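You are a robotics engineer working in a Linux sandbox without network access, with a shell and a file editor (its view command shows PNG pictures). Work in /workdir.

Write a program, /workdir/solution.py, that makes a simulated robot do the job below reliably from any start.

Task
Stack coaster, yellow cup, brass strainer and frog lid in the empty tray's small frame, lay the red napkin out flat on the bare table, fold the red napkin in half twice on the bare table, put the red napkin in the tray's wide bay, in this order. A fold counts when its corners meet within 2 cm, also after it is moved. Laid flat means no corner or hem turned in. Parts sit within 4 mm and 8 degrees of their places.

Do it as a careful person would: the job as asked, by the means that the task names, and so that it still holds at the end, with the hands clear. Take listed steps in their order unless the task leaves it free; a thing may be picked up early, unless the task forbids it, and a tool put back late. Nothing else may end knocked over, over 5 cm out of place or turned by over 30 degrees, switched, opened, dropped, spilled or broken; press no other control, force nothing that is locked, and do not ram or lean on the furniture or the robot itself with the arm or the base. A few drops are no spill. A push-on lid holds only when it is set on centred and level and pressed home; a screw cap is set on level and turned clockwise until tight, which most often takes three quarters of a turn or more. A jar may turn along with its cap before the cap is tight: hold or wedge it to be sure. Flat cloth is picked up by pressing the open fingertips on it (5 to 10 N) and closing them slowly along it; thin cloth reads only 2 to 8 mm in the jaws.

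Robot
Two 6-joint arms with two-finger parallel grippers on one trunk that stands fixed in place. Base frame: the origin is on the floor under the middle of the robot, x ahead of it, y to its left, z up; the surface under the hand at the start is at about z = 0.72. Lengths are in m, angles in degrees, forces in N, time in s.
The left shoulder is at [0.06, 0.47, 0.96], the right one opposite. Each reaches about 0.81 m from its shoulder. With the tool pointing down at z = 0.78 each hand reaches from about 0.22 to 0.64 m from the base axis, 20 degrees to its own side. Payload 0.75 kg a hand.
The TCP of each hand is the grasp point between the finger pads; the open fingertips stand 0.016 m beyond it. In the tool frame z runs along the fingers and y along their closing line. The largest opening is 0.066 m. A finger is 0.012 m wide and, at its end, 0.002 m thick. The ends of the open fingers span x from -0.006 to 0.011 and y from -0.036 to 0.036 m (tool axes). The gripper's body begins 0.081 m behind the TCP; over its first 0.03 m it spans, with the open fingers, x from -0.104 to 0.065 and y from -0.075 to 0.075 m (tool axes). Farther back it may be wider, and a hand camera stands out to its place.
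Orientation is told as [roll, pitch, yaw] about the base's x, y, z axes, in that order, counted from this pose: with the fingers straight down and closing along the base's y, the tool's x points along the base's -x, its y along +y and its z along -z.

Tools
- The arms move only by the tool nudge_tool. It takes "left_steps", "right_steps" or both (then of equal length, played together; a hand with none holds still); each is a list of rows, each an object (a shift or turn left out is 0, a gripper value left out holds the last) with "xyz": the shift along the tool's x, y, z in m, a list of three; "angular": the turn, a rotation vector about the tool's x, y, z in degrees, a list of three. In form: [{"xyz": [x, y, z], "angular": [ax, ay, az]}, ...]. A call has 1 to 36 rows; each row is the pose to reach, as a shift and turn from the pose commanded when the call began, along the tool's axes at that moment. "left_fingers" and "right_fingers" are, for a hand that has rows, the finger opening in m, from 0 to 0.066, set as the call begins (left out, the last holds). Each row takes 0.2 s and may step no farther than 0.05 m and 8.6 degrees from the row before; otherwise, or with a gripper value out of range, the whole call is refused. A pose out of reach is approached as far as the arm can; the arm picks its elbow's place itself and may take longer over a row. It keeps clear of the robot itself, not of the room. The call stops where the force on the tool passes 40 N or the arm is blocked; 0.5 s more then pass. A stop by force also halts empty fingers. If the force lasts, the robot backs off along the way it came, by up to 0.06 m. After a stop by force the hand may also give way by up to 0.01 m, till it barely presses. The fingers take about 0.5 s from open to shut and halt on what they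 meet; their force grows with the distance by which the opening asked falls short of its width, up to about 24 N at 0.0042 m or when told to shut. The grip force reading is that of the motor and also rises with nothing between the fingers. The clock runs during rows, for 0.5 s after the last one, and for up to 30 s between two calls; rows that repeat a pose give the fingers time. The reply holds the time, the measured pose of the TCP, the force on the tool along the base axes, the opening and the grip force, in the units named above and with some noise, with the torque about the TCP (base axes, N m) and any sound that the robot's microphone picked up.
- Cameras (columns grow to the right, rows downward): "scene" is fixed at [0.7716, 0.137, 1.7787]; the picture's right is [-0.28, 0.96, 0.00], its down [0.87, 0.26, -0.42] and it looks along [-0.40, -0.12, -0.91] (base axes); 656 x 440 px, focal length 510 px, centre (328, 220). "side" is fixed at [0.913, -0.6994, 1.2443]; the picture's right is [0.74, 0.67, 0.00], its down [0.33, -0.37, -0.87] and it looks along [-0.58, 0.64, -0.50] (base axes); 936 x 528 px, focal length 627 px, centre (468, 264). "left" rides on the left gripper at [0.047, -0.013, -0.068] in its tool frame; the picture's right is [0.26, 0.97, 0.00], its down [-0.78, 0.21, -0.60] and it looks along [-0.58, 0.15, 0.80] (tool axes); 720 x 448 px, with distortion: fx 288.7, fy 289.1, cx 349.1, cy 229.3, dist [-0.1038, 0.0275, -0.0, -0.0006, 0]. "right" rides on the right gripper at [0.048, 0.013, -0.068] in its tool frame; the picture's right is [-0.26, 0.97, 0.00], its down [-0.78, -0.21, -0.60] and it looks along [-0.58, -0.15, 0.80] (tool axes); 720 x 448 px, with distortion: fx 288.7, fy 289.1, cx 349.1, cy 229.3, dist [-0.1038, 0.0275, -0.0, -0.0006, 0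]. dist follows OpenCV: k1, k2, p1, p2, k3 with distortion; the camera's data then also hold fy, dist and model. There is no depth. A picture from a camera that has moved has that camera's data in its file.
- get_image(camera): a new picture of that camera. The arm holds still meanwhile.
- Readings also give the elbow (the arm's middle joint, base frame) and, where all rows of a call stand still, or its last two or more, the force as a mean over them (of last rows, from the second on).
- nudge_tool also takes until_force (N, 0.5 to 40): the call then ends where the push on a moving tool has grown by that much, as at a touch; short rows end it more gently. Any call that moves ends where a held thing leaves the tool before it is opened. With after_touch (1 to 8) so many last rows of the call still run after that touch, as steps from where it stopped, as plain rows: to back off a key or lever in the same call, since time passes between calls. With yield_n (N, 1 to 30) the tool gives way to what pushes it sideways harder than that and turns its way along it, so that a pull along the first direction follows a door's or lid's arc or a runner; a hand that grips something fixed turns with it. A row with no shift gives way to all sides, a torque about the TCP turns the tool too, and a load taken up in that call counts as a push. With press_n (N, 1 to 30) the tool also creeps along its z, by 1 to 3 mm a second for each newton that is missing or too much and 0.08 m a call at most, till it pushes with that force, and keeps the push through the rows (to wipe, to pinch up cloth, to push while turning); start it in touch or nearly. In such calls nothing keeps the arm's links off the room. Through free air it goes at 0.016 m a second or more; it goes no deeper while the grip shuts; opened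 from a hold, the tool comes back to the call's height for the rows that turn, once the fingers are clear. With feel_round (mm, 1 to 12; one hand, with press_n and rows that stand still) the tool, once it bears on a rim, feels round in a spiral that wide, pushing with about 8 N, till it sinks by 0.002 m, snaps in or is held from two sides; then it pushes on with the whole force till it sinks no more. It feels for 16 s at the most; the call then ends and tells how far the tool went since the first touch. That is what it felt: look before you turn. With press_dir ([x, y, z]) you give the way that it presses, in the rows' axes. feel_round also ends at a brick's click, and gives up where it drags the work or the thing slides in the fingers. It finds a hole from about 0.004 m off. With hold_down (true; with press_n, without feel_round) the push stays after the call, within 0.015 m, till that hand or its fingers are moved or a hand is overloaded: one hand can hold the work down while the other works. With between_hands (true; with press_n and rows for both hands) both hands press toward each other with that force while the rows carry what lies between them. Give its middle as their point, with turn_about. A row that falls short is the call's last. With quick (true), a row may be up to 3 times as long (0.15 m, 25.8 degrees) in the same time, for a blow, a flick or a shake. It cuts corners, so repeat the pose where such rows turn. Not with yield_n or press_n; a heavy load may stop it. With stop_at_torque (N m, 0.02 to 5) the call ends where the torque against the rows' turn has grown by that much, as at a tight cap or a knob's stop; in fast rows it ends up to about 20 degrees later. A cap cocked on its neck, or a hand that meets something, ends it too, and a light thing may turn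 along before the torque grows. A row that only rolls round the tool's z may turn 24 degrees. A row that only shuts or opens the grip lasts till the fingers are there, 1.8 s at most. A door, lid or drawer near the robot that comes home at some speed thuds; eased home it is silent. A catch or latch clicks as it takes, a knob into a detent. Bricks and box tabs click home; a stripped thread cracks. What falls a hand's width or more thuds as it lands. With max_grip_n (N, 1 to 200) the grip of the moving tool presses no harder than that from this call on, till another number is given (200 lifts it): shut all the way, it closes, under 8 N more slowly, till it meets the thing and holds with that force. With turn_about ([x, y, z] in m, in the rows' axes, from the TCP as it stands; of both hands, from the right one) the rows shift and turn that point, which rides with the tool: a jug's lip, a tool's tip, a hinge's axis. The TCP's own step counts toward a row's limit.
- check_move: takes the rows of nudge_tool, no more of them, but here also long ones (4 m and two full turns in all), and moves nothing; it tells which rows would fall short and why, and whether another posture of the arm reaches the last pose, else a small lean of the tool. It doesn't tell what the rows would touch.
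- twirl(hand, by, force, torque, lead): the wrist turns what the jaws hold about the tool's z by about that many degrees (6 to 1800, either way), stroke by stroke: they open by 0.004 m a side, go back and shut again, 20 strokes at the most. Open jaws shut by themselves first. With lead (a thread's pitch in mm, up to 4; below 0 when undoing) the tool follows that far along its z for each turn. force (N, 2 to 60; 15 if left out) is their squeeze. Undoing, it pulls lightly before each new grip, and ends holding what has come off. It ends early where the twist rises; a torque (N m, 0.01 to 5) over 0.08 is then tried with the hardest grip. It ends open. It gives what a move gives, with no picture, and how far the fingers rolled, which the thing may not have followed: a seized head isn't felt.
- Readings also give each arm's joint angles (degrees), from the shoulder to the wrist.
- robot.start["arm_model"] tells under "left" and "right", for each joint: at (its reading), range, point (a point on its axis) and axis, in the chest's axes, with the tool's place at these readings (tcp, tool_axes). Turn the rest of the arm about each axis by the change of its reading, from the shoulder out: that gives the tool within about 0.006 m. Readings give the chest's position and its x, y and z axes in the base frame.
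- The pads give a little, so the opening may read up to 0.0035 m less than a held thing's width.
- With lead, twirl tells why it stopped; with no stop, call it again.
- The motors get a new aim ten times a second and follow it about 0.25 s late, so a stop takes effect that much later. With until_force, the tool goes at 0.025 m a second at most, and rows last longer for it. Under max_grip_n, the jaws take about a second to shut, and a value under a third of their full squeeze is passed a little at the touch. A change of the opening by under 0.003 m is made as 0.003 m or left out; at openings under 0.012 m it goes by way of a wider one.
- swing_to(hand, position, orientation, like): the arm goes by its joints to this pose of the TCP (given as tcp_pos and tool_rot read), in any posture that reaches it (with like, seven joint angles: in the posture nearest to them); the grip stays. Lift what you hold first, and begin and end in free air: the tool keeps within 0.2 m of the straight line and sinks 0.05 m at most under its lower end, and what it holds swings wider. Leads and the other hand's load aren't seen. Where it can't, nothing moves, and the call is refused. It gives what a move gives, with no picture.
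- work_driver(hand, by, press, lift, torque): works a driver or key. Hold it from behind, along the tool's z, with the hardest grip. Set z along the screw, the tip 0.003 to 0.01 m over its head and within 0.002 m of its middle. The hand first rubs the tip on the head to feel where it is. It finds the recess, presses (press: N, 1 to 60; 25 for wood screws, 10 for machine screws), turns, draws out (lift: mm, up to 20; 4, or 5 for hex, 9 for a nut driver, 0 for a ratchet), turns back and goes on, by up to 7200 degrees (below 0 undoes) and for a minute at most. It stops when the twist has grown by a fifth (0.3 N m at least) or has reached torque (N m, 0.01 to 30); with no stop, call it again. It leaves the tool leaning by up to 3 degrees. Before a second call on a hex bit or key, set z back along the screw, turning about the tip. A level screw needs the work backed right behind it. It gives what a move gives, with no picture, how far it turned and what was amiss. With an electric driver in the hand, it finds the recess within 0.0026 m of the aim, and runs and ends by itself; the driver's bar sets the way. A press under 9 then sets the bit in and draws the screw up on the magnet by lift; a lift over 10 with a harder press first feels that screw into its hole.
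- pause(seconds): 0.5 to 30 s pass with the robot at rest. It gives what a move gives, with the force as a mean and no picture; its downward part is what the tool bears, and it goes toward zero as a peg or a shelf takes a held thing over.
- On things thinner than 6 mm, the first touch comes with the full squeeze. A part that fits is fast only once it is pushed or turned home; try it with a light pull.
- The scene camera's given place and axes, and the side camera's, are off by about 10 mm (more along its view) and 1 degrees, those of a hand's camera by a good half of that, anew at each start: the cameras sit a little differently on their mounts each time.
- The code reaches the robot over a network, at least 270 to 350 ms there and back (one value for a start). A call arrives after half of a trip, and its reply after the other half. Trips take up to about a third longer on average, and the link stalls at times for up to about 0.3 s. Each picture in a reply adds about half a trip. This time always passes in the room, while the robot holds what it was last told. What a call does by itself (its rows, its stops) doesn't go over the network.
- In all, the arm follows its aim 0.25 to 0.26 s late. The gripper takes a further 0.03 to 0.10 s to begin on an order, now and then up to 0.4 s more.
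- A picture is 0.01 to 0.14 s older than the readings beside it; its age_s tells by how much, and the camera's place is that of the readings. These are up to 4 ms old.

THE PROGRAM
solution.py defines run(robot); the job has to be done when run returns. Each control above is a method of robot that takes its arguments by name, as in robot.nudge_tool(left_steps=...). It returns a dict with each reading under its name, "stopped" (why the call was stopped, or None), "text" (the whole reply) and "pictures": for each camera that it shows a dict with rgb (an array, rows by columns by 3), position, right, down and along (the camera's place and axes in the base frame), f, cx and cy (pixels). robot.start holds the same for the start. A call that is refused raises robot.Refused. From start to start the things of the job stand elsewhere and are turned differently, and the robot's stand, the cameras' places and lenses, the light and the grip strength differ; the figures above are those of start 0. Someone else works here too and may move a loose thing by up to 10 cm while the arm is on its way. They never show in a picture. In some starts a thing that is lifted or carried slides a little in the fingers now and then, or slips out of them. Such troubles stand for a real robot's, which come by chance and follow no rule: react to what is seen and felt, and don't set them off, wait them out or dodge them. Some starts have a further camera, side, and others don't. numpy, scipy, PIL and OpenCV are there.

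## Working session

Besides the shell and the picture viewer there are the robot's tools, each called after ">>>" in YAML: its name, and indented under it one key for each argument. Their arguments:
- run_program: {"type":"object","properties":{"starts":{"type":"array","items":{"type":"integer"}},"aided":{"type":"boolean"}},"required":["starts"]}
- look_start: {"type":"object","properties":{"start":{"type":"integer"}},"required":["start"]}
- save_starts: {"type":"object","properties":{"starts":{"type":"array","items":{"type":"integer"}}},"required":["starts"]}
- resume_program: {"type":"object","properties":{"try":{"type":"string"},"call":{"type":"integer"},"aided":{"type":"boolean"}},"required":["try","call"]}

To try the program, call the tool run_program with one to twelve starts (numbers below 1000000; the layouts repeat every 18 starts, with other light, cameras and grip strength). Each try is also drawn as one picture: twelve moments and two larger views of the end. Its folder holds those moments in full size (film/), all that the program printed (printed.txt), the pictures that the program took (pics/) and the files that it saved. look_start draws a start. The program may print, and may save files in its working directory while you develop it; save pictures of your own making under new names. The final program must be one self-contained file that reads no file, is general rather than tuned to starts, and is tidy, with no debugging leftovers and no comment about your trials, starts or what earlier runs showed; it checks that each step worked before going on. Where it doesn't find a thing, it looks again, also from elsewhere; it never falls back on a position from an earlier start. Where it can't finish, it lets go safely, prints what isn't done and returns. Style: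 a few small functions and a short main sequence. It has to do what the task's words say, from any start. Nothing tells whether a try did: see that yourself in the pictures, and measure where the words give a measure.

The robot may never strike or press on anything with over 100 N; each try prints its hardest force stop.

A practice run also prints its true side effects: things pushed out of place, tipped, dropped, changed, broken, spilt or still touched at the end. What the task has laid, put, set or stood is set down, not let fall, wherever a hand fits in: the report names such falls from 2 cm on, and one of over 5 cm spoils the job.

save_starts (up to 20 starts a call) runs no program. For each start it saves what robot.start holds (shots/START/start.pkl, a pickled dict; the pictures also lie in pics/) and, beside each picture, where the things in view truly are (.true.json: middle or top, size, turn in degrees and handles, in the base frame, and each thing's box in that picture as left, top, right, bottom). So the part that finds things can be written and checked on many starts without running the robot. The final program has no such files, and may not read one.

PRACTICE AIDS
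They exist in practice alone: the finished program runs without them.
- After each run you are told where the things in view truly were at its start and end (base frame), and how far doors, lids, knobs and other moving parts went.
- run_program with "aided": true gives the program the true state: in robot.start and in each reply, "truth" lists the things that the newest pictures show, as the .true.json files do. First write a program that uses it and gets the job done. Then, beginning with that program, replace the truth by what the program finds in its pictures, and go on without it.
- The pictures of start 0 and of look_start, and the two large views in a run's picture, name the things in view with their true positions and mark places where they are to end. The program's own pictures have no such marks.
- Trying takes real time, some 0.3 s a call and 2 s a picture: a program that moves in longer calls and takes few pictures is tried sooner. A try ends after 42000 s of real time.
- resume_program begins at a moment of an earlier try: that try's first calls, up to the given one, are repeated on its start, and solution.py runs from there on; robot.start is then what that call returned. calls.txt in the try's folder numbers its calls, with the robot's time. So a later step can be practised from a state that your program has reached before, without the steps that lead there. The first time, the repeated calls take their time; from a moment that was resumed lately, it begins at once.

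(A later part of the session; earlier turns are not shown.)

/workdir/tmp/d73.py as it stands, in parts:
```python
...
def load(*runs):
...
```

```bash
cd /workdir && cat dev/hooks.py dev/st.py dev/x30.py dev/log2.py dev/var.py dev/x21.py tmp/dry.py
```

```text
# ---- dev hooks
import sys, re, pickle, os, time, builtins, traceback
np.set_printoptions(precision=4,suppress=True,linewidth=200)
T0=time.time(); LOGF=open('dev.txt','w')
def log(*a):
    print(*a,file=LOGF); LOGF.flush()
class Spy:
    def __init__(s,robot):
        s.r=robot; s.start=robot.start; s.Refused=robot.Refused; s.n=0; s.T={}; s.last=robot.start; s.see(robot.start); s.pics=[]
    def see(s,r):
        for t in r.get('truth',[]) or []: s.T[t['name']]=t
    def nudge_tool(s,**k):
        s.n+=1; r=s.r.nudge_tool(**k); s.see(r); s.last=r
        hs=[h for h in ('left','right') if h+'_steps' in k]
        log(f"#{s.n} t={r['t']} rt={time.time()-T0:.0f}",len(k[hs[0]+'_steps']),{a:b for a,b in k.items() if 'steps' not in a},*[f"{h[0]}:{r[h+'_tcp_pos']}{r[h+'_tool_rot']} F{r[h+'_force']} w{r[h+'_grip_width']}" for h in hs],r['stopped'] or '',[l for l in r['text'].split('\n') if not re.match(r't:|(left|right)_(tcp_pos|tool_rot|force|torque|grip_width|grip_force|joint angles|elbow):|chest |stops so|\w+ joints allow',l)] or '')
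        return r
    def get_image(s,**k):
        s.n+=1; r=s.r.get_image(**k); s.see(r); log(f'#{s.n} pic',k)
        s.pics.append((s.n,k['camera'],{a:b for a,b in s.last.items() if a not in('pictures','arm_model')},{a:b for a,b in r['pictures'][k['camera']].items() if a!='rgb'},r.get('truth')))
        return r
    def __getattr__(s,a):
        def f(**k):
            s.n+=1; r=getattr(s.r,a)(**k); log(f'#{s.n}',a,r['text'][:300] if a=='check_move' else ''); return r
        return f
def load_cal(rig,run):
    for arm in rig.arms:
        p=pickle.load(open(f'/workdir/{run}/p2_{arm.side}.pkl','rb'))[0]
        arm.error=np.r_[p[:6],p[18:21],p[6:12]]
        arm.error[4]+=p[16]*0.0
def nap(R,*cams):
    for c in cams or ['scene']: R.get_image(camera=c)
    t=R.T['red napkin']; log('NAP',t['own_corners'],t['lies_open'],t['top_z']); return np.array(t['own_corners'])
JL=[]
_move=Rig.move
def _spy_move(self,*st,**k):
    pre={a:(a.joints.copy(),a.play.copy()) for a in st[0]}; ok=_move(self,*st,**k)
    for a,g in st[-1].items():
        log('   miss',a.side[0],((a.tip-g[:3,3])*1000).round(1))
    return ok
Rig.move=_spy_move
def devrig(robot,run='runs/003_start0',start=0):
    R=Spy(robot)
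    if 'arm_model' not in R.start:
        log('no arm model'); R.start=dict(R.start); R.start['arm_model']=pickle.load(open(f'/workdir/shots/{start}/start.pkl','rb'))['arm_model']
    rig=Rig(R)
    if run: load_cal(rig,run)
    import glob,json
    T={t['name']:t for f in glob.glob(f'/workdir/shots/{start}/pics/*.true.json') for t in json.load(open(f))['things']}
    t=np.array(T['guest tray']['centre']); d=T['bamboo dish']; room=rig.room
    room.put('tray',t,[.095,.14,.008]); room.put('stack',[t[0],t[1]-.0915,.775],[.026,.026,.055])
    room.put('dish',d['centre'],[.086,.086,.011],d['yaw']); room.put('crate',[t[0]+.115+.2,t[1]+.04+.2,.875],[.2,.2,.155])
    return R,rig
def diag(c,i):
    d=unit(unit((c[i-1]-c[i])*[1,1,0])+unit((c[(i+1)%4]-c[i])*[1,1,0])); return d
def sides(c): return (norm((c-np.roll(c,-1,0))[:,:2])*1000).round(), (norm((c-np.roll(c,2,0))[:2,:2])*1000).round()
def hview(R,arm): return View(R.get_image(camera=arm.side)['pictures'][arm.side],arm)
def redpts(v,h=.002):
    t=v.tints-v.mount.wood; m=((t[...,0]-t[...,1]>.3)&(v.rgb[...,0]>50)&(t[...,1]<.05)).astype(np.uint8); m=cv2.morphologyEx(m,cv2.MORPH_OPEN,np.ones((3,3)))
    cs=cv2.findContours(m,cv2.RETR_EXTERNAL,cv2.CHAIN_APPROX_NONE)[0]
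    return v.ground(max(cs,key=cv2.contourArea)[:,0],h)
def popq():
    L=open('/workdir/dev/q.txt').read().strip().split('\n'); open('/workdir/dev/q.txt','w').write('\n'.join(L[1:])+'\n'); log('RES Q',L[0]); return eval(L[0])
EDGE=.011; FLOOR={'left':.0005,'right':.005}
def cpose(p,yaw,lean):
    g=hand_pose(np.zeros(3),yaw,lean); return shifted(g,np.array(p)-apply(g,[EDGE,0,0]))
def spose(a,corner,yaw,lean,bite,z=0):
    for le in np.arange(lean,61,2.):
        inn=min(.017,.003/np.tan(np.radians(max(le,1))))
        g=cpose(at_height(np.array([corner[0],corner[1],0])+toward(yaw)*(bite-inn),FLOOR[a.side]+z),yaw,le)
        if norm(apply(g,[0,0,-.216])-a.shoulder)<.572: return g
    log('RES FAR',a.side,corner,yaw,z); return g
def up(G,z): return {a:shifted(g,UP*z) for a,g in G.items()}
def dsweep(R,rig,G,w=.05,press=6,pic=False,**k):
    rig.move(up(G,.06),up(G,.02),grip=w); rig.move(up(G,-.001),speed=.05,free=False)
    for a,g in G.items():
        d0=(a.tip-g[:3,3])*1000
        rig.press(a,press,3); d1=(a.tip-g[:3,3])*1000
        if pic: R.get_image(camera=a.side)
        rig.press(a,press,2,0)
        log('RES sweep',a.side,d0.round(),d1.round(),((a.tip-g[:3,3])*1000).round(),'w',a.width)
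        if pic: R.get_image(camera=a.side)
    return all(a.width>.0006 for a in G)
def pair(rig,mid,psi,half,z,lean,bite=.023,spread=45):
    """poses that put the held corners at mid +- half across heading psi"""
    mid=np.array([mid[0],mid[1],0]); le=lean if np.ndim(lean) else (lean,lean)
    return {a:spose(a,mid+s*half*toward(psi+90),psi-s*spread,l,bite,z) for a,s,l in zip(rig.arms,(1,-1),le)}
def seecorner(R,a,guess,yaw,h=.004,r=.05):
    P=redpts(hview(R,a),h); P=P[norm((P-guess)[:,:2])<r]; p=P[np.argmin(P@toward(yaw))]; log('RES see',a.side,((p-guess)*1000).round()[:2]); return p
def scenepts(R):
    return redpts(View(R.get_image(camera='scene')['pictures']['scene'],Stand()))
def span(rig): return norm(rig.left.tip-rig.right.tip)
def rpose(a,p,yaw,lean):
    """nearest pose in reach"""
    best=None
    for dy in (0,10,-10,20,-20,30,-30,40,-40):
        for le in np.arange(lean,50,3.):
            g=hand_pose(p,yaw+dy,le)
            if norm(apply(g,[0,0,-.216])-a.shoulder)<.57:
                cost=abs(dy)+1.2*(le-lean)
                if best is None or cost<best[0]: best=(cost,g)
                break
    if best is None: log('RES FAR',a.side,p); return g
    return best[1]
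def tips(rig,mid,psi,half,z,lean,spread=45):
    return {a:rpose(a,at_height(np.array([*mid[:2],0])+s*half*toward(psi+90),z+FLOOR[a.side]),psi-s*spread,lean) for a,s in zip(rig.arms,(1,-1))}
def spread4(c): return (max(norm(a-b) for a in c for b in c)*1000).round(), ((c-c.mean(0))*1000).round().tolist()
def tilted(tip,yaw,to,tilt):
    """heading yaw, fingers tilted toward heading `to`"""
    return frame(turn(-toward(to+90)*np.radians(tilt))@hand_pose(tip,yaw)[:3,:3],tip)
def mm(v): return (np.asarray(v)*1000).round().astype(int).tolist()
def loc(v,psi): return mm(np.asarray(v)@level([0,0,0],psi)[:3,:3])
def show(P):
    z=P[:3,2]; return f"hd{heading(P[:3,1])-90:.0f} t{np.degrees(np.arccos(min(1,-z[2]))):.0f}>{heading(z):.0f}"
_ease=Rig.ease
def _spy_ease(self,st,*a,**k):
    e,w=_ease(self,st,*a,**k); log('RES  STRAIN' if w>.003 and sys._getframe(1).f_code.co_name=='steer' else '   ease',round(w*1000,1),[show(p) for p in e[-1].values()]); return e,w
Rig.ease=_spy_ease
def rolled(a,low,h,tilt,w,cam=1):
    """lower fingertip at low, pointing toward heading h"""
    v=toward(h)*np.cos(np.radians(tilt))+UP*np.sin(np.radians(tilt))
    return tilted(np.array(low)+v*(w/2+.002),h+90*cam,h,tilt)
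NAMES={'guest tray':TRAY,'bamboo dish':DISH,'wooden coaster':COASTER,'yellow guest cup':CUP,'brass strainer':STRAINER,'frog lid':LID}

TN={v:k for k,v in NAMES.items()}; SPY=[]
def tfoot(th):
    t=SPY[0].T.get(TN[th]); return np.array([*t['centre'][:2],t['foot_top_z'][0]]) if t else np.full(3,np.nan)
def trel(th):
    """true foot relative to the true seat"""
    t=SPY[0].T.get(TN[th]); return mm(tfoot(th)-tfoot(TRAY)-[0,-.094,SEAT[th]]),t.get('tilt'),round(wrap(t['yaw']+90,180),1) if th is COASTER else ''
def wrapfn(name,after):
    f=globals()[name]
    def g(*a,**k):
        try: r=f(*a,**k)
        except Trouble as e: log('RES',name,'Trouble',e); raise
        try: after(r,*a,**k)
        except Exception: log('RES hookerr',traceback.format_exc()[-300:])
        return r
    globals()[name]=g
def dump(R): pickle.dump(({k:v for k,v in R.start.items() if k!='pictures'},R.pics),open('log.pkl','wb'))
# ---- states and cloth logging
def skey(r): return f"/workdir/states/{r['t']:.1f}_{r['left_joint angles'][0]:.0f}_{r['right_joint angles'][1]:.0f}.pkl"
def save(rig,tag,**extra):
    R=SPY[0]; rig.stay(rig.arms); M=(*rig.arms,rig.stand)
    pickle.dump(dict(err=[a.error for a in M],poses=[th.pose for th in THINGS],boxes=rig.room.boxes,edge=rig.room.edge,woods=[a.wood for a in M],model=R.start['arm_model'],n=R.n,tag=tag,extra=extra,floor=[a.floor for a in rig.arms],play=[a.play for a in rig.arms],sent=[a.sent for a in rig.arms]),open(skey(R.last),'wb'))
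    log('RES state',tag,R.n)
def begin(robot,force=None):
    R=Spy(robot); SPY.append(R)
    if R.start['t']<1: return R,Rig(R),None,{}
    import glob
    key=lambda f:np.array([float(x) for x in f.split('/')[-1][:-4].split('_')])
    fs=sorted(glob.glob('/workdir/states/*.pkl'),key=lambda f:np.abs(key(f)-key(skey(R.start))).sum())
    if force: fs=glob.glob(f'/workdir/states/{force}*.pkl')
    log('state file',fs[0],skey(R.start))
    S=pickle.load(open(fs[0],'rb')); R.start=dict(R.start); R.start['arm_model']=S['model']; rig=Rig(R); R.n=S['n']
    for a,e,w in zip((*rig.arms,rig.stand),S['err'],S['woods']): a.error,a.wood=e,w
    for th,p in zip(THINGS,S['poses']): th.put(p)
    for a,p,s in zip(rig.arms,S.get('play',[]),S.get('sent',[])):
        if not force: a.play,a.sent=p,s
    for a,f in zip(rig.arms,S.get('floor',[])): a.floor=f
    rig.room.boxes,rig.room.edge=S['boxes'],S['edge']
    return R,rig,S['tag'],S['extra']
HAS={}
def tc(pic=True):
    """true corners in the model's frame"""
    R=SPY[0]
    if pic:
        if HAS.get('side',True):
            try: R.get_image(camera='side')
            except Exception: HAS['side']=False; R.n-=0
        if not HAS.get('side',True): R.get_image(camera='scene')
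    if 'red napkin' not in R.T: return np.zeros((4,3))
    g=(TRAY.place-tfoot(TRAY))*[1,1,0]
    return np.array(R.T['red napkin']['own_corners'])+np.nan_to_num(g)
def tn(): t=SPY[0].T.get('red napkin',{}); return t.get('lies_open'),t.get('top_z')
def sloc(st,v): v=np.asarray(v); return mm([v@st.along,v@st.across,v[2]])
def nearest(c,p): return int(np.argmin(norm((c-p)[:,:2])))
def wide(c): return int(max(norm(a-b) for a in c for b in c)*1000)
def flat(low,h,tilt,w,cam): return rolled(None,low,h,tilt,w,cam)
def lowtip(a,cam): 
    p=[apply(a.pose,[.002,s*(a.width/2+.002),0]) for s in (1,-1)]; return min(p,key=lambda q:q[2])
def run(robot):
    Q=popq(); R,rig,tag,X=begin(robot); HAS.update(rig=rig,o1=X.get('o1'))
    try:
        a=rig.left if Q.get('arm','l')=='l' else rig.right; c=c0=tc(); o=[HAS['o1'][k] for k in Q.get('k',(0,1))]; h=Q['h']; tilt=Q['tilt']
        tip=at_height(min(c[o],key=lambda p:p@toward(h)),0)+toward(h+90)*Q.get('lat',0)
        log('RES corners',mm(c[o]-tip))
        start=tip-toward(h)*Q.get('back',.012)
        cams=[(rig.room.arm_strain(a,flat(start+UP*.02,h,tilt,OPEN,cam)[None],OPEN)[1].max(),cam,a.posture(flat(start,h,tilt,OPEN,cam)[None])[2].round()) for cam in (1,-1)]; log('RES cams',cams); cam=Q.get('cam',min(cams)[1])
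        F=lambda p,t=tilt,w=OPEN:{a:flat(p,h,t,w,cam)}
        rig.travel(F(start+UP*.07),over=.14,grip=OPEN); rig.move(F(start+UP*.03),speed=.05); rig.move(F(start+UP*.012),speed=.04); rig.move(F(start+UP*.002),speed=.02,free=False)
        log('RES hover',mm(lowtip(a,cam)-tip),show(a.pose))
        rig.press(a,Q.get('press',2),4); p=lowtip(a,cam); log('RES touch',mm(p-tip),show(a.pose),round(np.degrees(np.arcsin(a.pose[2,0])),1)); R.get_image(camera=a.side)
        z=p[2]-TABLE+Q.get('dz',-.001); goal=tip+toward(h)*Q.get('depth',.02)+UP*z
        rig.move(F(goal-toward(h)*.015),speed=Q.get('speed',.02),free=False); R.get_image(camera=a.side); log('RES half',mm(lowtip(a,cam)-tip),R.last[a.side+'_force'],mm((tc(False)-c0)[o]))
        rig.move(F(goal),speed=Q.get('speed',.02),free=False); R.get_image(camera=a.side); log('RES slid',mm(lowtip(a,cam)-tip),R.last[a.side+'_force'],mm((tc()-c0)[o]))
        rig.move(F(goal+UP*.008,50),speed=.02,free=False); rig.stay([a],grip=0,max_grip_n=200); R.get_image(camera=a.side); c=tc(); log('RES shut',a.width,mm((c[o]-a.tip)@a.pose[:3,:3]))
        rig.move(lifted(now([a]),.04),speed=.04); c=tc(); log('RES up',a.width,mm((c[o]-a.tip)@a.pose[:3,:3]))
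    except Trouble as e: log('RES Trouble',e); tc()
    except Exception: log('RES Error',traceback.format_exc()[-600:])
    dump(R)
def h_draw(r,rig,o,site): c=tc(); log('RES heap',mm(c-site),tn())
wrapfn('draw_out',h_draw)
def h_shake(r,rig,o,site): c=tc(); log('RES shake',mm(c-site),tn()); top(look_over(rig),c.mean(0),r=.22)
wrapfn('shake_out',h_shake)
def h_far(r,rig,o,site): log('RES  far',[(a.side[0],mm(g[:2,3]),show(g)) for a,g in r.items()])
wrapfn('far_grips',h_far)
def h_near(r,rig,o): c=tc(False); log('RES  near',r and [(nearest(c,t[0]),mm([min(norm((c-t[0])[:,:2]))])) for t in r])
wrapfn('near_hem',h_near)
def rectof(o):
    (_,wh,a)=cv2.minAreaRect(o.rim[:,:2].astype(np.float32)); c=o.corners(); return mm(sorted(wh)),round(wrap(a,90)),round(o.area/wh[0]/wh[1],2),mm(norm(c-np.roll(c,1,0)))
_lo=look_over
def look_over(rig): HAS['view']=_lo(rig); return HAS['view']
def h_over(r,rig,h=None):
    HAS['ol']=r; log('RES  overview',round(r.area,4),*rectof(r),tn())
wrapfn('overview',h_over)
def h_close(r,rig,corners,w):
    c=tc(False); log('RES  close',r and [(a.side[0],nearest(c,t[0]),mm(t[0]-c[nearest(c,t[0])]),round(t[1])) for a,t in r.items()])
wrapfn('close_ups',h_close)
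def h_sweep(r,rig,goals,w):
    c=tc(); c=c[HAS['o1']] if w>.06 else c
    log('RES  sweep',r,[(a.side[0],a.width,show(g),mm(a.tip-g[:3,3]),[mm((p-a.tip)@a.pose[:3,:3]) for p in c if norm(p-a.tip)<.05]) for a,g in goals.items()])
wrapfn('sweep',h_sweep)
def h_spread(r,rig,site): c=tc(); log('RES  spread',sides(c),tn())
wrapfn('spread',h_spread)
def h_trail(r,rig,site): log('RES  trails',r)
wrapfn('trails_flat',h_trail)
def sv(t,**X):
    save(HAS['rig'],t,o1=HAS.get('o1'),**X)
    if P.get('stop')==t: raise Trouble('stop')
def h_lay(r,rig):
    r=HAS['ol'].corners(); c=tc(False); o=[nearest(c,p) for p in r]; HAS['o1']=[o[k] for k in (0,3,1,2)]; c=c[o]
    log('RES laid',o,mm(norm(c-np.roll(c,1,0))),mm(norm(c-np.roll(c,2,0))[:2]),mm(c[:,2]-TABLE),tn()); shot()
TOPS=[]
def top(view,mid,h=.003,r=.16):
    x,y=np.meshgrid(np.arange(r,-r,-r/150),np.arange(r,-r,-r/150),indexing='ij'); pts=np.dstack([x+mid[0],y+mid[1],0*x+TABLE+h])
    im=sample(view.rgb,view.project(pts)).copy(); TOPS.append(im); cv2.imwrite(f'top{len(TOPS):02d}.png',im[...,::-1])
def shot(): top(HAS['view'],HAS['ol'].middle)
def mtilt(a): return round(float(np.degrees(np.arcsin(a.pose[2,1]))),1)
def DBG(n,*a):
    rig=HAS['rig']
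    if n=='before':
        goals,w=a; ax=unit(goals[rig.left][:3,1]*[1,1,0]); HAS['ax']=ax=ax*np.sign(ax[0]+ax[1]); c=HAS['c0']=tc(); L,R_=rig.arms; HAS['tl']={x:[mtilt(x)] for x in rig.arms}
        HAS['own']=own=(L,L,R_,R_) if abs(ax[0])>.7 else [max(rig.arms,key=lambda x:goals[x][0,3])]*4; log('RES  before',mm([(c[i]-goals[x][:3,3])@ax for i,x in zip(HAS['o1'],own)]))
    if n=='stage':
        for x in rig.arms: HAS['tl'][x].append(mtilt(x))
        log('RES   st',[mm((x.tip-g[:3,3])@g[:3,:2]) for x,g in a[0].items()])
    if n=='land': log('RES   land',a[0].side[0],mm((a[0].tip-a[1][:3,3])@a[1][:3,:3]),mtilt(a[0]))
    if n=='drawn': log('RES  drawn',a[0].side[0],mm(a[1]))
    if n=='grips': log('RES  grips',a[0],mm([a[1],norm(a[2][0]-a[2][1])]))
    if n=='down': HAS['end']=a[0]; log('RES  down',a[0][:2].round(3),mm([norm(rig.left.tip-rig.right.tip)]),[show(x.pose) for x in rig.arms],[x.width for x in rig.arms])
def h_f1(r,rig):
    c=tc(); o=HAS['o1']; log('RES F1',r,'T-B left',mm(c[o[1]]-c[o[0]]),'right',mm(c[o[3]]-c[o[2]])); shot()
def h_pl(r,rig,goals,*_):
    c=tc(); ax=HAS['ax']; o=HAS['o1']; log('RES  tilts',*HAS['tl'].values())
    log('RES pinch',[round(a.width*1000,1) for a in rig.arms],'hand',mm([(a.tip-g[:3,3])@ax for a,g in goals.items()]),'moved',mm((c-HAS['c0'])[o]@ax),'now',mm([(c[i]-x.tip)@ax for i,x in zip(o,HAS['own'])]))
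wrapfn('pinch_line',h_pl)
def dfz(c,out,side):
    q=((c[HAS['o1']]-at_height(c.mean(0),0))@level([0,0,0],out)[:3,:3]).T
    return f"3D {wide(c)} xy {wide(c*[1,1,0])} diag {mm(q[0])} fan {mm(q[1]*side)} z {mm(q[2])}"
def h_f2(r,rig,side): log('RES F2',r,side,dfz(tc(),45*side,side)); shot()
def h_sq(r,rig,side): log('RES SQ',r,dfz(tc(),45,side)); shot()
def dg(c,o,yaw): return mm((c[HAS['o1']]-o)@level([0,0,0],yaw)[:3,:3])
def h_oc(r,rig,arm,g,out): c=tc(False); log('RES  corner',r is not None and (mm(r-g)[:2],dg(c,r,out)))
wrapfn('open_corner',h_oc)
def h_lift(r,rig,arm,side): c=tc(); log('RES  lifted',r,wide(c),arm.width,[mm((p-arm.tip)@arm.pose[:3,:3]) for p in c[HAS['o1']]])
wrapfn('lift_packet',h_lift)
def h_stow(r,rig):
    top(HAS['view'],apply(TRAY.pose,[0,.02,0]),.01); c=tc(); t=SPY[0].T['red napkin']; g=(TRAY.place-tfoot(TRAY))*[1,1,0]; bay=apply(TRAY.pose,[0,.044,0])
    b=(np.array(t['corners'])+g-bay)[:,:2]; log('RES STOW',dfz(c,-45,1),'box',mm(b.min(0)),mm(b.max(0)),tn())
wrapfn('stow',h_stow)
def staged(name,hook,tag):
    wrapfn(name,hook); f=globals()[name]
    def g(rig,*a):
        r=f(rig,*a)
        if r is None or r: sv(tag,args=a)
        return r
    globals()[name]=g
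staged('lay_out',h_lay,'laid'); staged('fold_once',h_f1,'t1'); staged('fold_again',h_f2,'t2'); staged('square_up',h_sq,'sq')
VAR=dict(y1=[.045,.045,-.045],iron=[0,1],tries=[2])
def variant(robot):
    r=np.random.default_rng(int(robot.start['pictures']['scene']['rgb'].sum())); return {k:v[int(r.integers(len(v)))] for k,v in VAR.items()}
def run(robot):
    P.update(popq() if robot.start['t']>1 else variant(robot)); log('RES P',P)
    R,rig,tag,X=begin(robot,P.get('force')); HAS.update(rig=rig,o1=X.get('o1'))
    try:
        if tag is None:
            survey(rig)
            for p in PARTS: stack(rig,p)
            park(rig); rig.look(); log('RES final',[trel(p)[:2] for p in PARTS]); sv('stacked'); tag='stacked'
        if P.get('shake'): shake_out(rig,overview(rig),lay_site(rig.room)); tag='stacked'
        if tag=='t1':
            side=1 if overview(rig).middle[1]>0 else -1; X['args']=(side,); tag='t2' if fold_again(rig,side) else 'stacked'
        if tag=='t2': tag='sq' if square_up(rig,*X.get('args',(X.get('side'),))) else 'stacked'
        if tag!='sq': fold_napkin(rig)
        stow(rig)
    except Trouble as e: log('RES Trouble',e); tc()
    except Exception: log('RES Error',traceback.format_exc()[-600:])
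    dump(R)
import sys,os; sys.path.insert(0,'tmp')
from lib import *
class Dry(Rig):
    def __init__(s,n):
        Rig.__init__(s,Fake(startof(n))); T=truth(n); s.reset()
        for k,th in NAMES.items():
            th.put(level([*T[k]['centre'][:2],TABLE],wrap(T[k]['yaw']+90,90 if th is DISH else 180)))
        mark(s.room,TRAY,DISH); s.room.edge=TRAY.place[0]-.128; s.room.put('crate',at_height(TRAY.place+[.344,.231,0],.155),[.203,.203,.158])
    def reset(s): s.j4=s.j6=s.miss=s.worst=0; s.j5=99
    def stat(s):
        r=f"{s.j4:.0f}/{s.j5:.0f}/{s.j6:.0f}"+(f" MISS{s.miss*1000:.0f}" if s.miss>.002 else '')+(f" S{s.worst*1000:.0f}" if s.worst>.003 else ''); s.reset(); return r
    def ease(s,*a,**k):
        e,w=Rig.ease(s,*a,**k); s.worst=max(s.worst,w)
        if w>.003 and not k.get('alone') and os.environ.get('V'):
            for i,g in enumerate(e):
                G={**now(s.arms),**g}; P={x:p[None] for x,p in G.items()}; W={x:x.width for x in G}; t=s.room.strain(P,W)[0]
                if t.max()>.003:
                    nb=len(Room.RADII); names=['span','near','bend','roll','wedge']+['table']*(nb-6)+[f'{b}{j}' for b in s.room.boxes for j in range(nb)]
                    names=[x.side[0]+':'+n for x in G for n in names]+[f'arms{j}' for j in range(nb)]
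                    print('   ',i,len(e),[(names[j],round(t[j]*1000)) for j in np.argsort(-t)[:3]],[(p[:3,3].round(3).tolist(),round(heading(p[:3,1])-90),round(np.degrees(np.arccos(-p[2,2]))),round(heading(p[:3,2]))) for p in G.values()])
        return e,w
    def move(s,*st,speed=.14,grip=None,**k):
        for g in fill([now(st[0]),*st],.02,4):
            for a,p in g.items():
                a.joints,m=a.solve(p,a.joints); d=np.degrees(a.joints); s.miss=max(s.miss,m); s.j4=max(s.j4,abs(d[3])); s.j5=min(s.j5,d[4]); s.j6=max(s.j6,abs(d[5]))
                if grip is not None: a.width=max(grip,.003)
        return True
    def stay(s,arms,rows=1,grip=None,**k):
        for a in arms:
            if grip is not None: a.width=.053 if k.get('max_grip_n')==22 else max(grip,.003)
    def look(s,arm=None): return None
def still_there(*a): return True
def in_hand(*a): pass
if __name__=='__main__':
  import lib; lib.still_there=still_there; lib.in_hand=in_hand
  for n in map(int,sys.argv[1:] or range(18)):
    r=Dry(n); o=[]
    try:
        park(r); tour(r); o.append('tour '+r.stat()); mark(r.room,*PARTS)
        for p in PARTS:
            del r.room.boxes[p.name]; c,*plan=plan_grip(r,p,p.pose,seat(p))
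            if c>=NO_WAY: o.append(p.name[:3]+' NOWAY'); p.put(seat(p))
            else: shift(r,p,seat(p),*plan); o.append(f"{p.name[:3]} {plan[0].side[0]}{plan[1]},{plan[2]:.0f},{plan[3]:.0f} "+r.stat())
            mark(r.room,p)
        park(r); r.reset()
        class O: middle=DISH.place
        lib.overview=lambda *a:O; draw_out(r,lay_site(r.room)); o.append('draw '+r.stat()+str(r.right.tip[:2].round(2)))
    except Trouble as e: o.append(str(e)+r.stat())
    print(n,' | '.join(o))
```

```bash
cd /workdir && for d in runs/160_* runs/167_*; do echo "$d $(grep -h 'RES laid' $d/dev.txt | head -1 | cut -c10-110)"; grep -h -E 'RES F1|RES pinch' $d/dev.txt | awk '/RES pinch/{p=$0} /RES F1/{print "     " p; print "     " $0; exit}' | cut -c1-150; done; python3 - <<'E'
import pickle
s=pickle.load(open('shots/0/start.pkl','rb'))
print(s['arm_model']['left']['range'])
E
```

```text
runs/160_start54 [260, 261, 258, 266] true [267, 267, 266, 267] [1, 16, 4, 7] (0.92, 0.737)
     RES pinch [6.1, 6.0] hand [0, 4] z [-1, -3] moved [17, -14, 22, -6] now [-112, 123, -113, 125]
     RES F1 True T-B left [8, 13, 7] right [17, 23, 4] B [119, 133, 5] [105, -145, 4]
runs/160_start55 [264, 261, 263, 270] true [269, 268, 267, 273] [5, 9, 7, 5] (0.93, 0.732)
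     RES pinch [6.4, 2.0] hand [7, 4] z [-2, -2] moved [19, -10, 15, -10] now [-121, 119, -122, 120]
     RES F1 True T-B left [5, 8, 3] right [7, 12, 10] B [122, 135, 4] [115, -143, 2]
runs/160_start56 
runs/160_start57 [264, 250, 258, 271] true [261, 258, 267, 275] [19, 1, 1, 3] (0.94, 0.739)
     RES pinch [6.1, 7.1] hand [2, 3] z [-1, -2] moved [11, -15, 14, -9] now [-116, 119, -120, 123]
     RES F1 True T-B left [-4, -11, 9] right [7, -4, 0] B [125, 152, 1] [123, -127, 1]
runs/160_start58 [257, 247, 262, 266] true [268, 265, 264, 275] [6, 1, 3, 2] (0.92, 0.735)
     RES pinch [3.3, 6.9] hand [6, 2] z [-3, -2] moved [20, -10, 17, -25] now [-118, 120, -113, 108]
     RES F1 True T-B left [7, -17, 2] right [6, -15, -4] B [114, 142, 1] [92, -134, 5]
runs/160_start59 [263, 250, 266, 272] true [262, 255, 272, 273] [22, 1, 6, 2] (0.93, 0.742)
     RES pinch [1.7, 2.3] hand [4, 3] z [-1, -3] moved [14, -13, 16, -13] now [-116, 118, -121, 122]
     RES F1 True T-B left [1, -11, 7] right [4, -6, 3] B [122, 150, 1] [123, -130, 4]
runs/160_start60 [268, 259, 274, 272] true [273, 261, 277, 275] [13, 11, 3, 1] (0.97, 0.733)
     RES pinch [6.6, 5.6] hand [1, 3] z [-1, -3] moved [18, -19, 22, -12] now [-116, 120, -116, 127]
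     RES F1 True T-B left [-2, -10, 4] right [4, -6, 3] B [131, 147, 1] [120, -130, 1]
runs/160_start61 [252, 243, 267, 270] true [266, 259, 273, 275] [15, 1, 7, 2] (0.91, 0.735)
     RES pinch [1.8, 6.6] hand [0, 0] z [-2, -3] moved [10, -17, 22, -9] now [-120, 119, -109, 132]
     RES F1 True T-B left [2, 0, 8] right [22, -3, 2] B [126, 133, 1] [107, -141, 3]
runs/160_start62 [261, 248, 265, 271] true [259, 256, 268, 276] [19, 1, 5, 4] (0.93, 0.739)
     RES pinch [5.4, 2.2] hand [4, 4] z [-2, -5] moved [14, -13, 13, -13] now [-113, 118, -121, 121]
     RES F1 True T-B left [1, -6, 9] right [4, -5, 0] B [121, 143, 1] [119, -133, 5]
runs/160_start63 [265, 258, 261, 265] true [273, 269, 264, 271] [10, 1, 2, 10] (0.95, 0.731)
     RES pinch [1.9, 3.8] hand [6, 1] z [-1, -3] moved [19, -14, 11, -12] now [-121, 119, -115, 126]
     RES F1 True T-B left [3, -12, 10] right [12, 0, 3] B [126, 144, 1] [115, -136, 7]
runs/160_start64 
runs/160_start65 
runs/167_start66 
runs/167_start67 [0, 1, 2, 3] [270, 262, 242, 276] [381, 361] [11, 1, 1, 1] (0.92, 0.741)
     RES pinch [2.0, 2.4] hand [1, 2] moved [14, -16, 19, -25] now [-102, 108, -108, 104]
     RES F1 True T-B left [8, -3, 3] right [28, 5, -6]
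runs/167_start68 
runs/167_start69 [0, 1, 2, 3] [268, 266, 262, 276] [387, 371] [11, 3, 8, 1] (0.93, 0.734)
     RES pinch [8.2, 4.6] hand [1, 2] moved [21, -18, 3, -6] now [-110, 116, -116, 112]
     RES F1 False T-B left [233, -15, -6] right [247, -18, 6]
runs/167_start70 [0, 1, 2, 3] [269, 268, 269, 274] [388, 376] [9, 11, 7, 4] (0.93, 0.732)
     RES pinch [1.6, 2.0] hand [2, 0] moved [16, -16, 14, -21] now [-114, 121, -102, 106]
     RES F1 True T-B left [10, 2, 7] right [13, 6, 6]
runs/167_start71 [1, 2, 3, 0] [271, 267, 268, 272] [371, 390] [1, 8, 4, 5] (0.93, 0.731)
     RES pinch [1.8, 1.8] hand [0, 0] moved [16, -12, 13, -15] now [-117, 125, -116, 124]
     RES F1 True T-B left [10, 12, 4] right [9, 11, 9]
runs/167_start72 
runs/167_start73 [1, 2, 3, 0] [265, 270, 251, 273] [366, 383] [7, 1, 1, 5] (0.94, 0.738)
     RES pinch [5.9, 1.8] hand [1, 2] moved [13, -16, 9, -13] now [-121, 115, -124, 105]
     RES F1 True T-B left [-2, 9, 3] right [-2, 10, -2]
runs/167_start74 
runs/167_start75 
runs/167_start76 [0, 1, 2, 3] [266, 270, 270, 276] [388, 378] [11, 5, 1, 3] (0.94, 0.735)
     RES pinch [2.3, 6.4] hand [0, 0] moved [29, -18, 8, -15] now [-102, 117, -128, 119]
     RES F1 True T-B left [39, -12, -26] right [10, -23, 0]
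runs/167_start77 [1, 2, 3, 0] [268, 270, 264, 273] [374, 386] [4, 6, 3, 5] (0.93, 0.732)
     RES pinch [2.2, 8.3] hand [-2, 3] moved [13, -16, 16, -10] now [-119, 120, -121, 117]
     RES F1 True T-B left [11, 6, 8] right [2, 6, 4]
[[-175.0, 175.0], [-104.0, 70.0], [0.0, 0.0], [2.0, 178.0], [-175.0, 175.0], [-105.0, 126.0], [-175.0, 175.0]]
```

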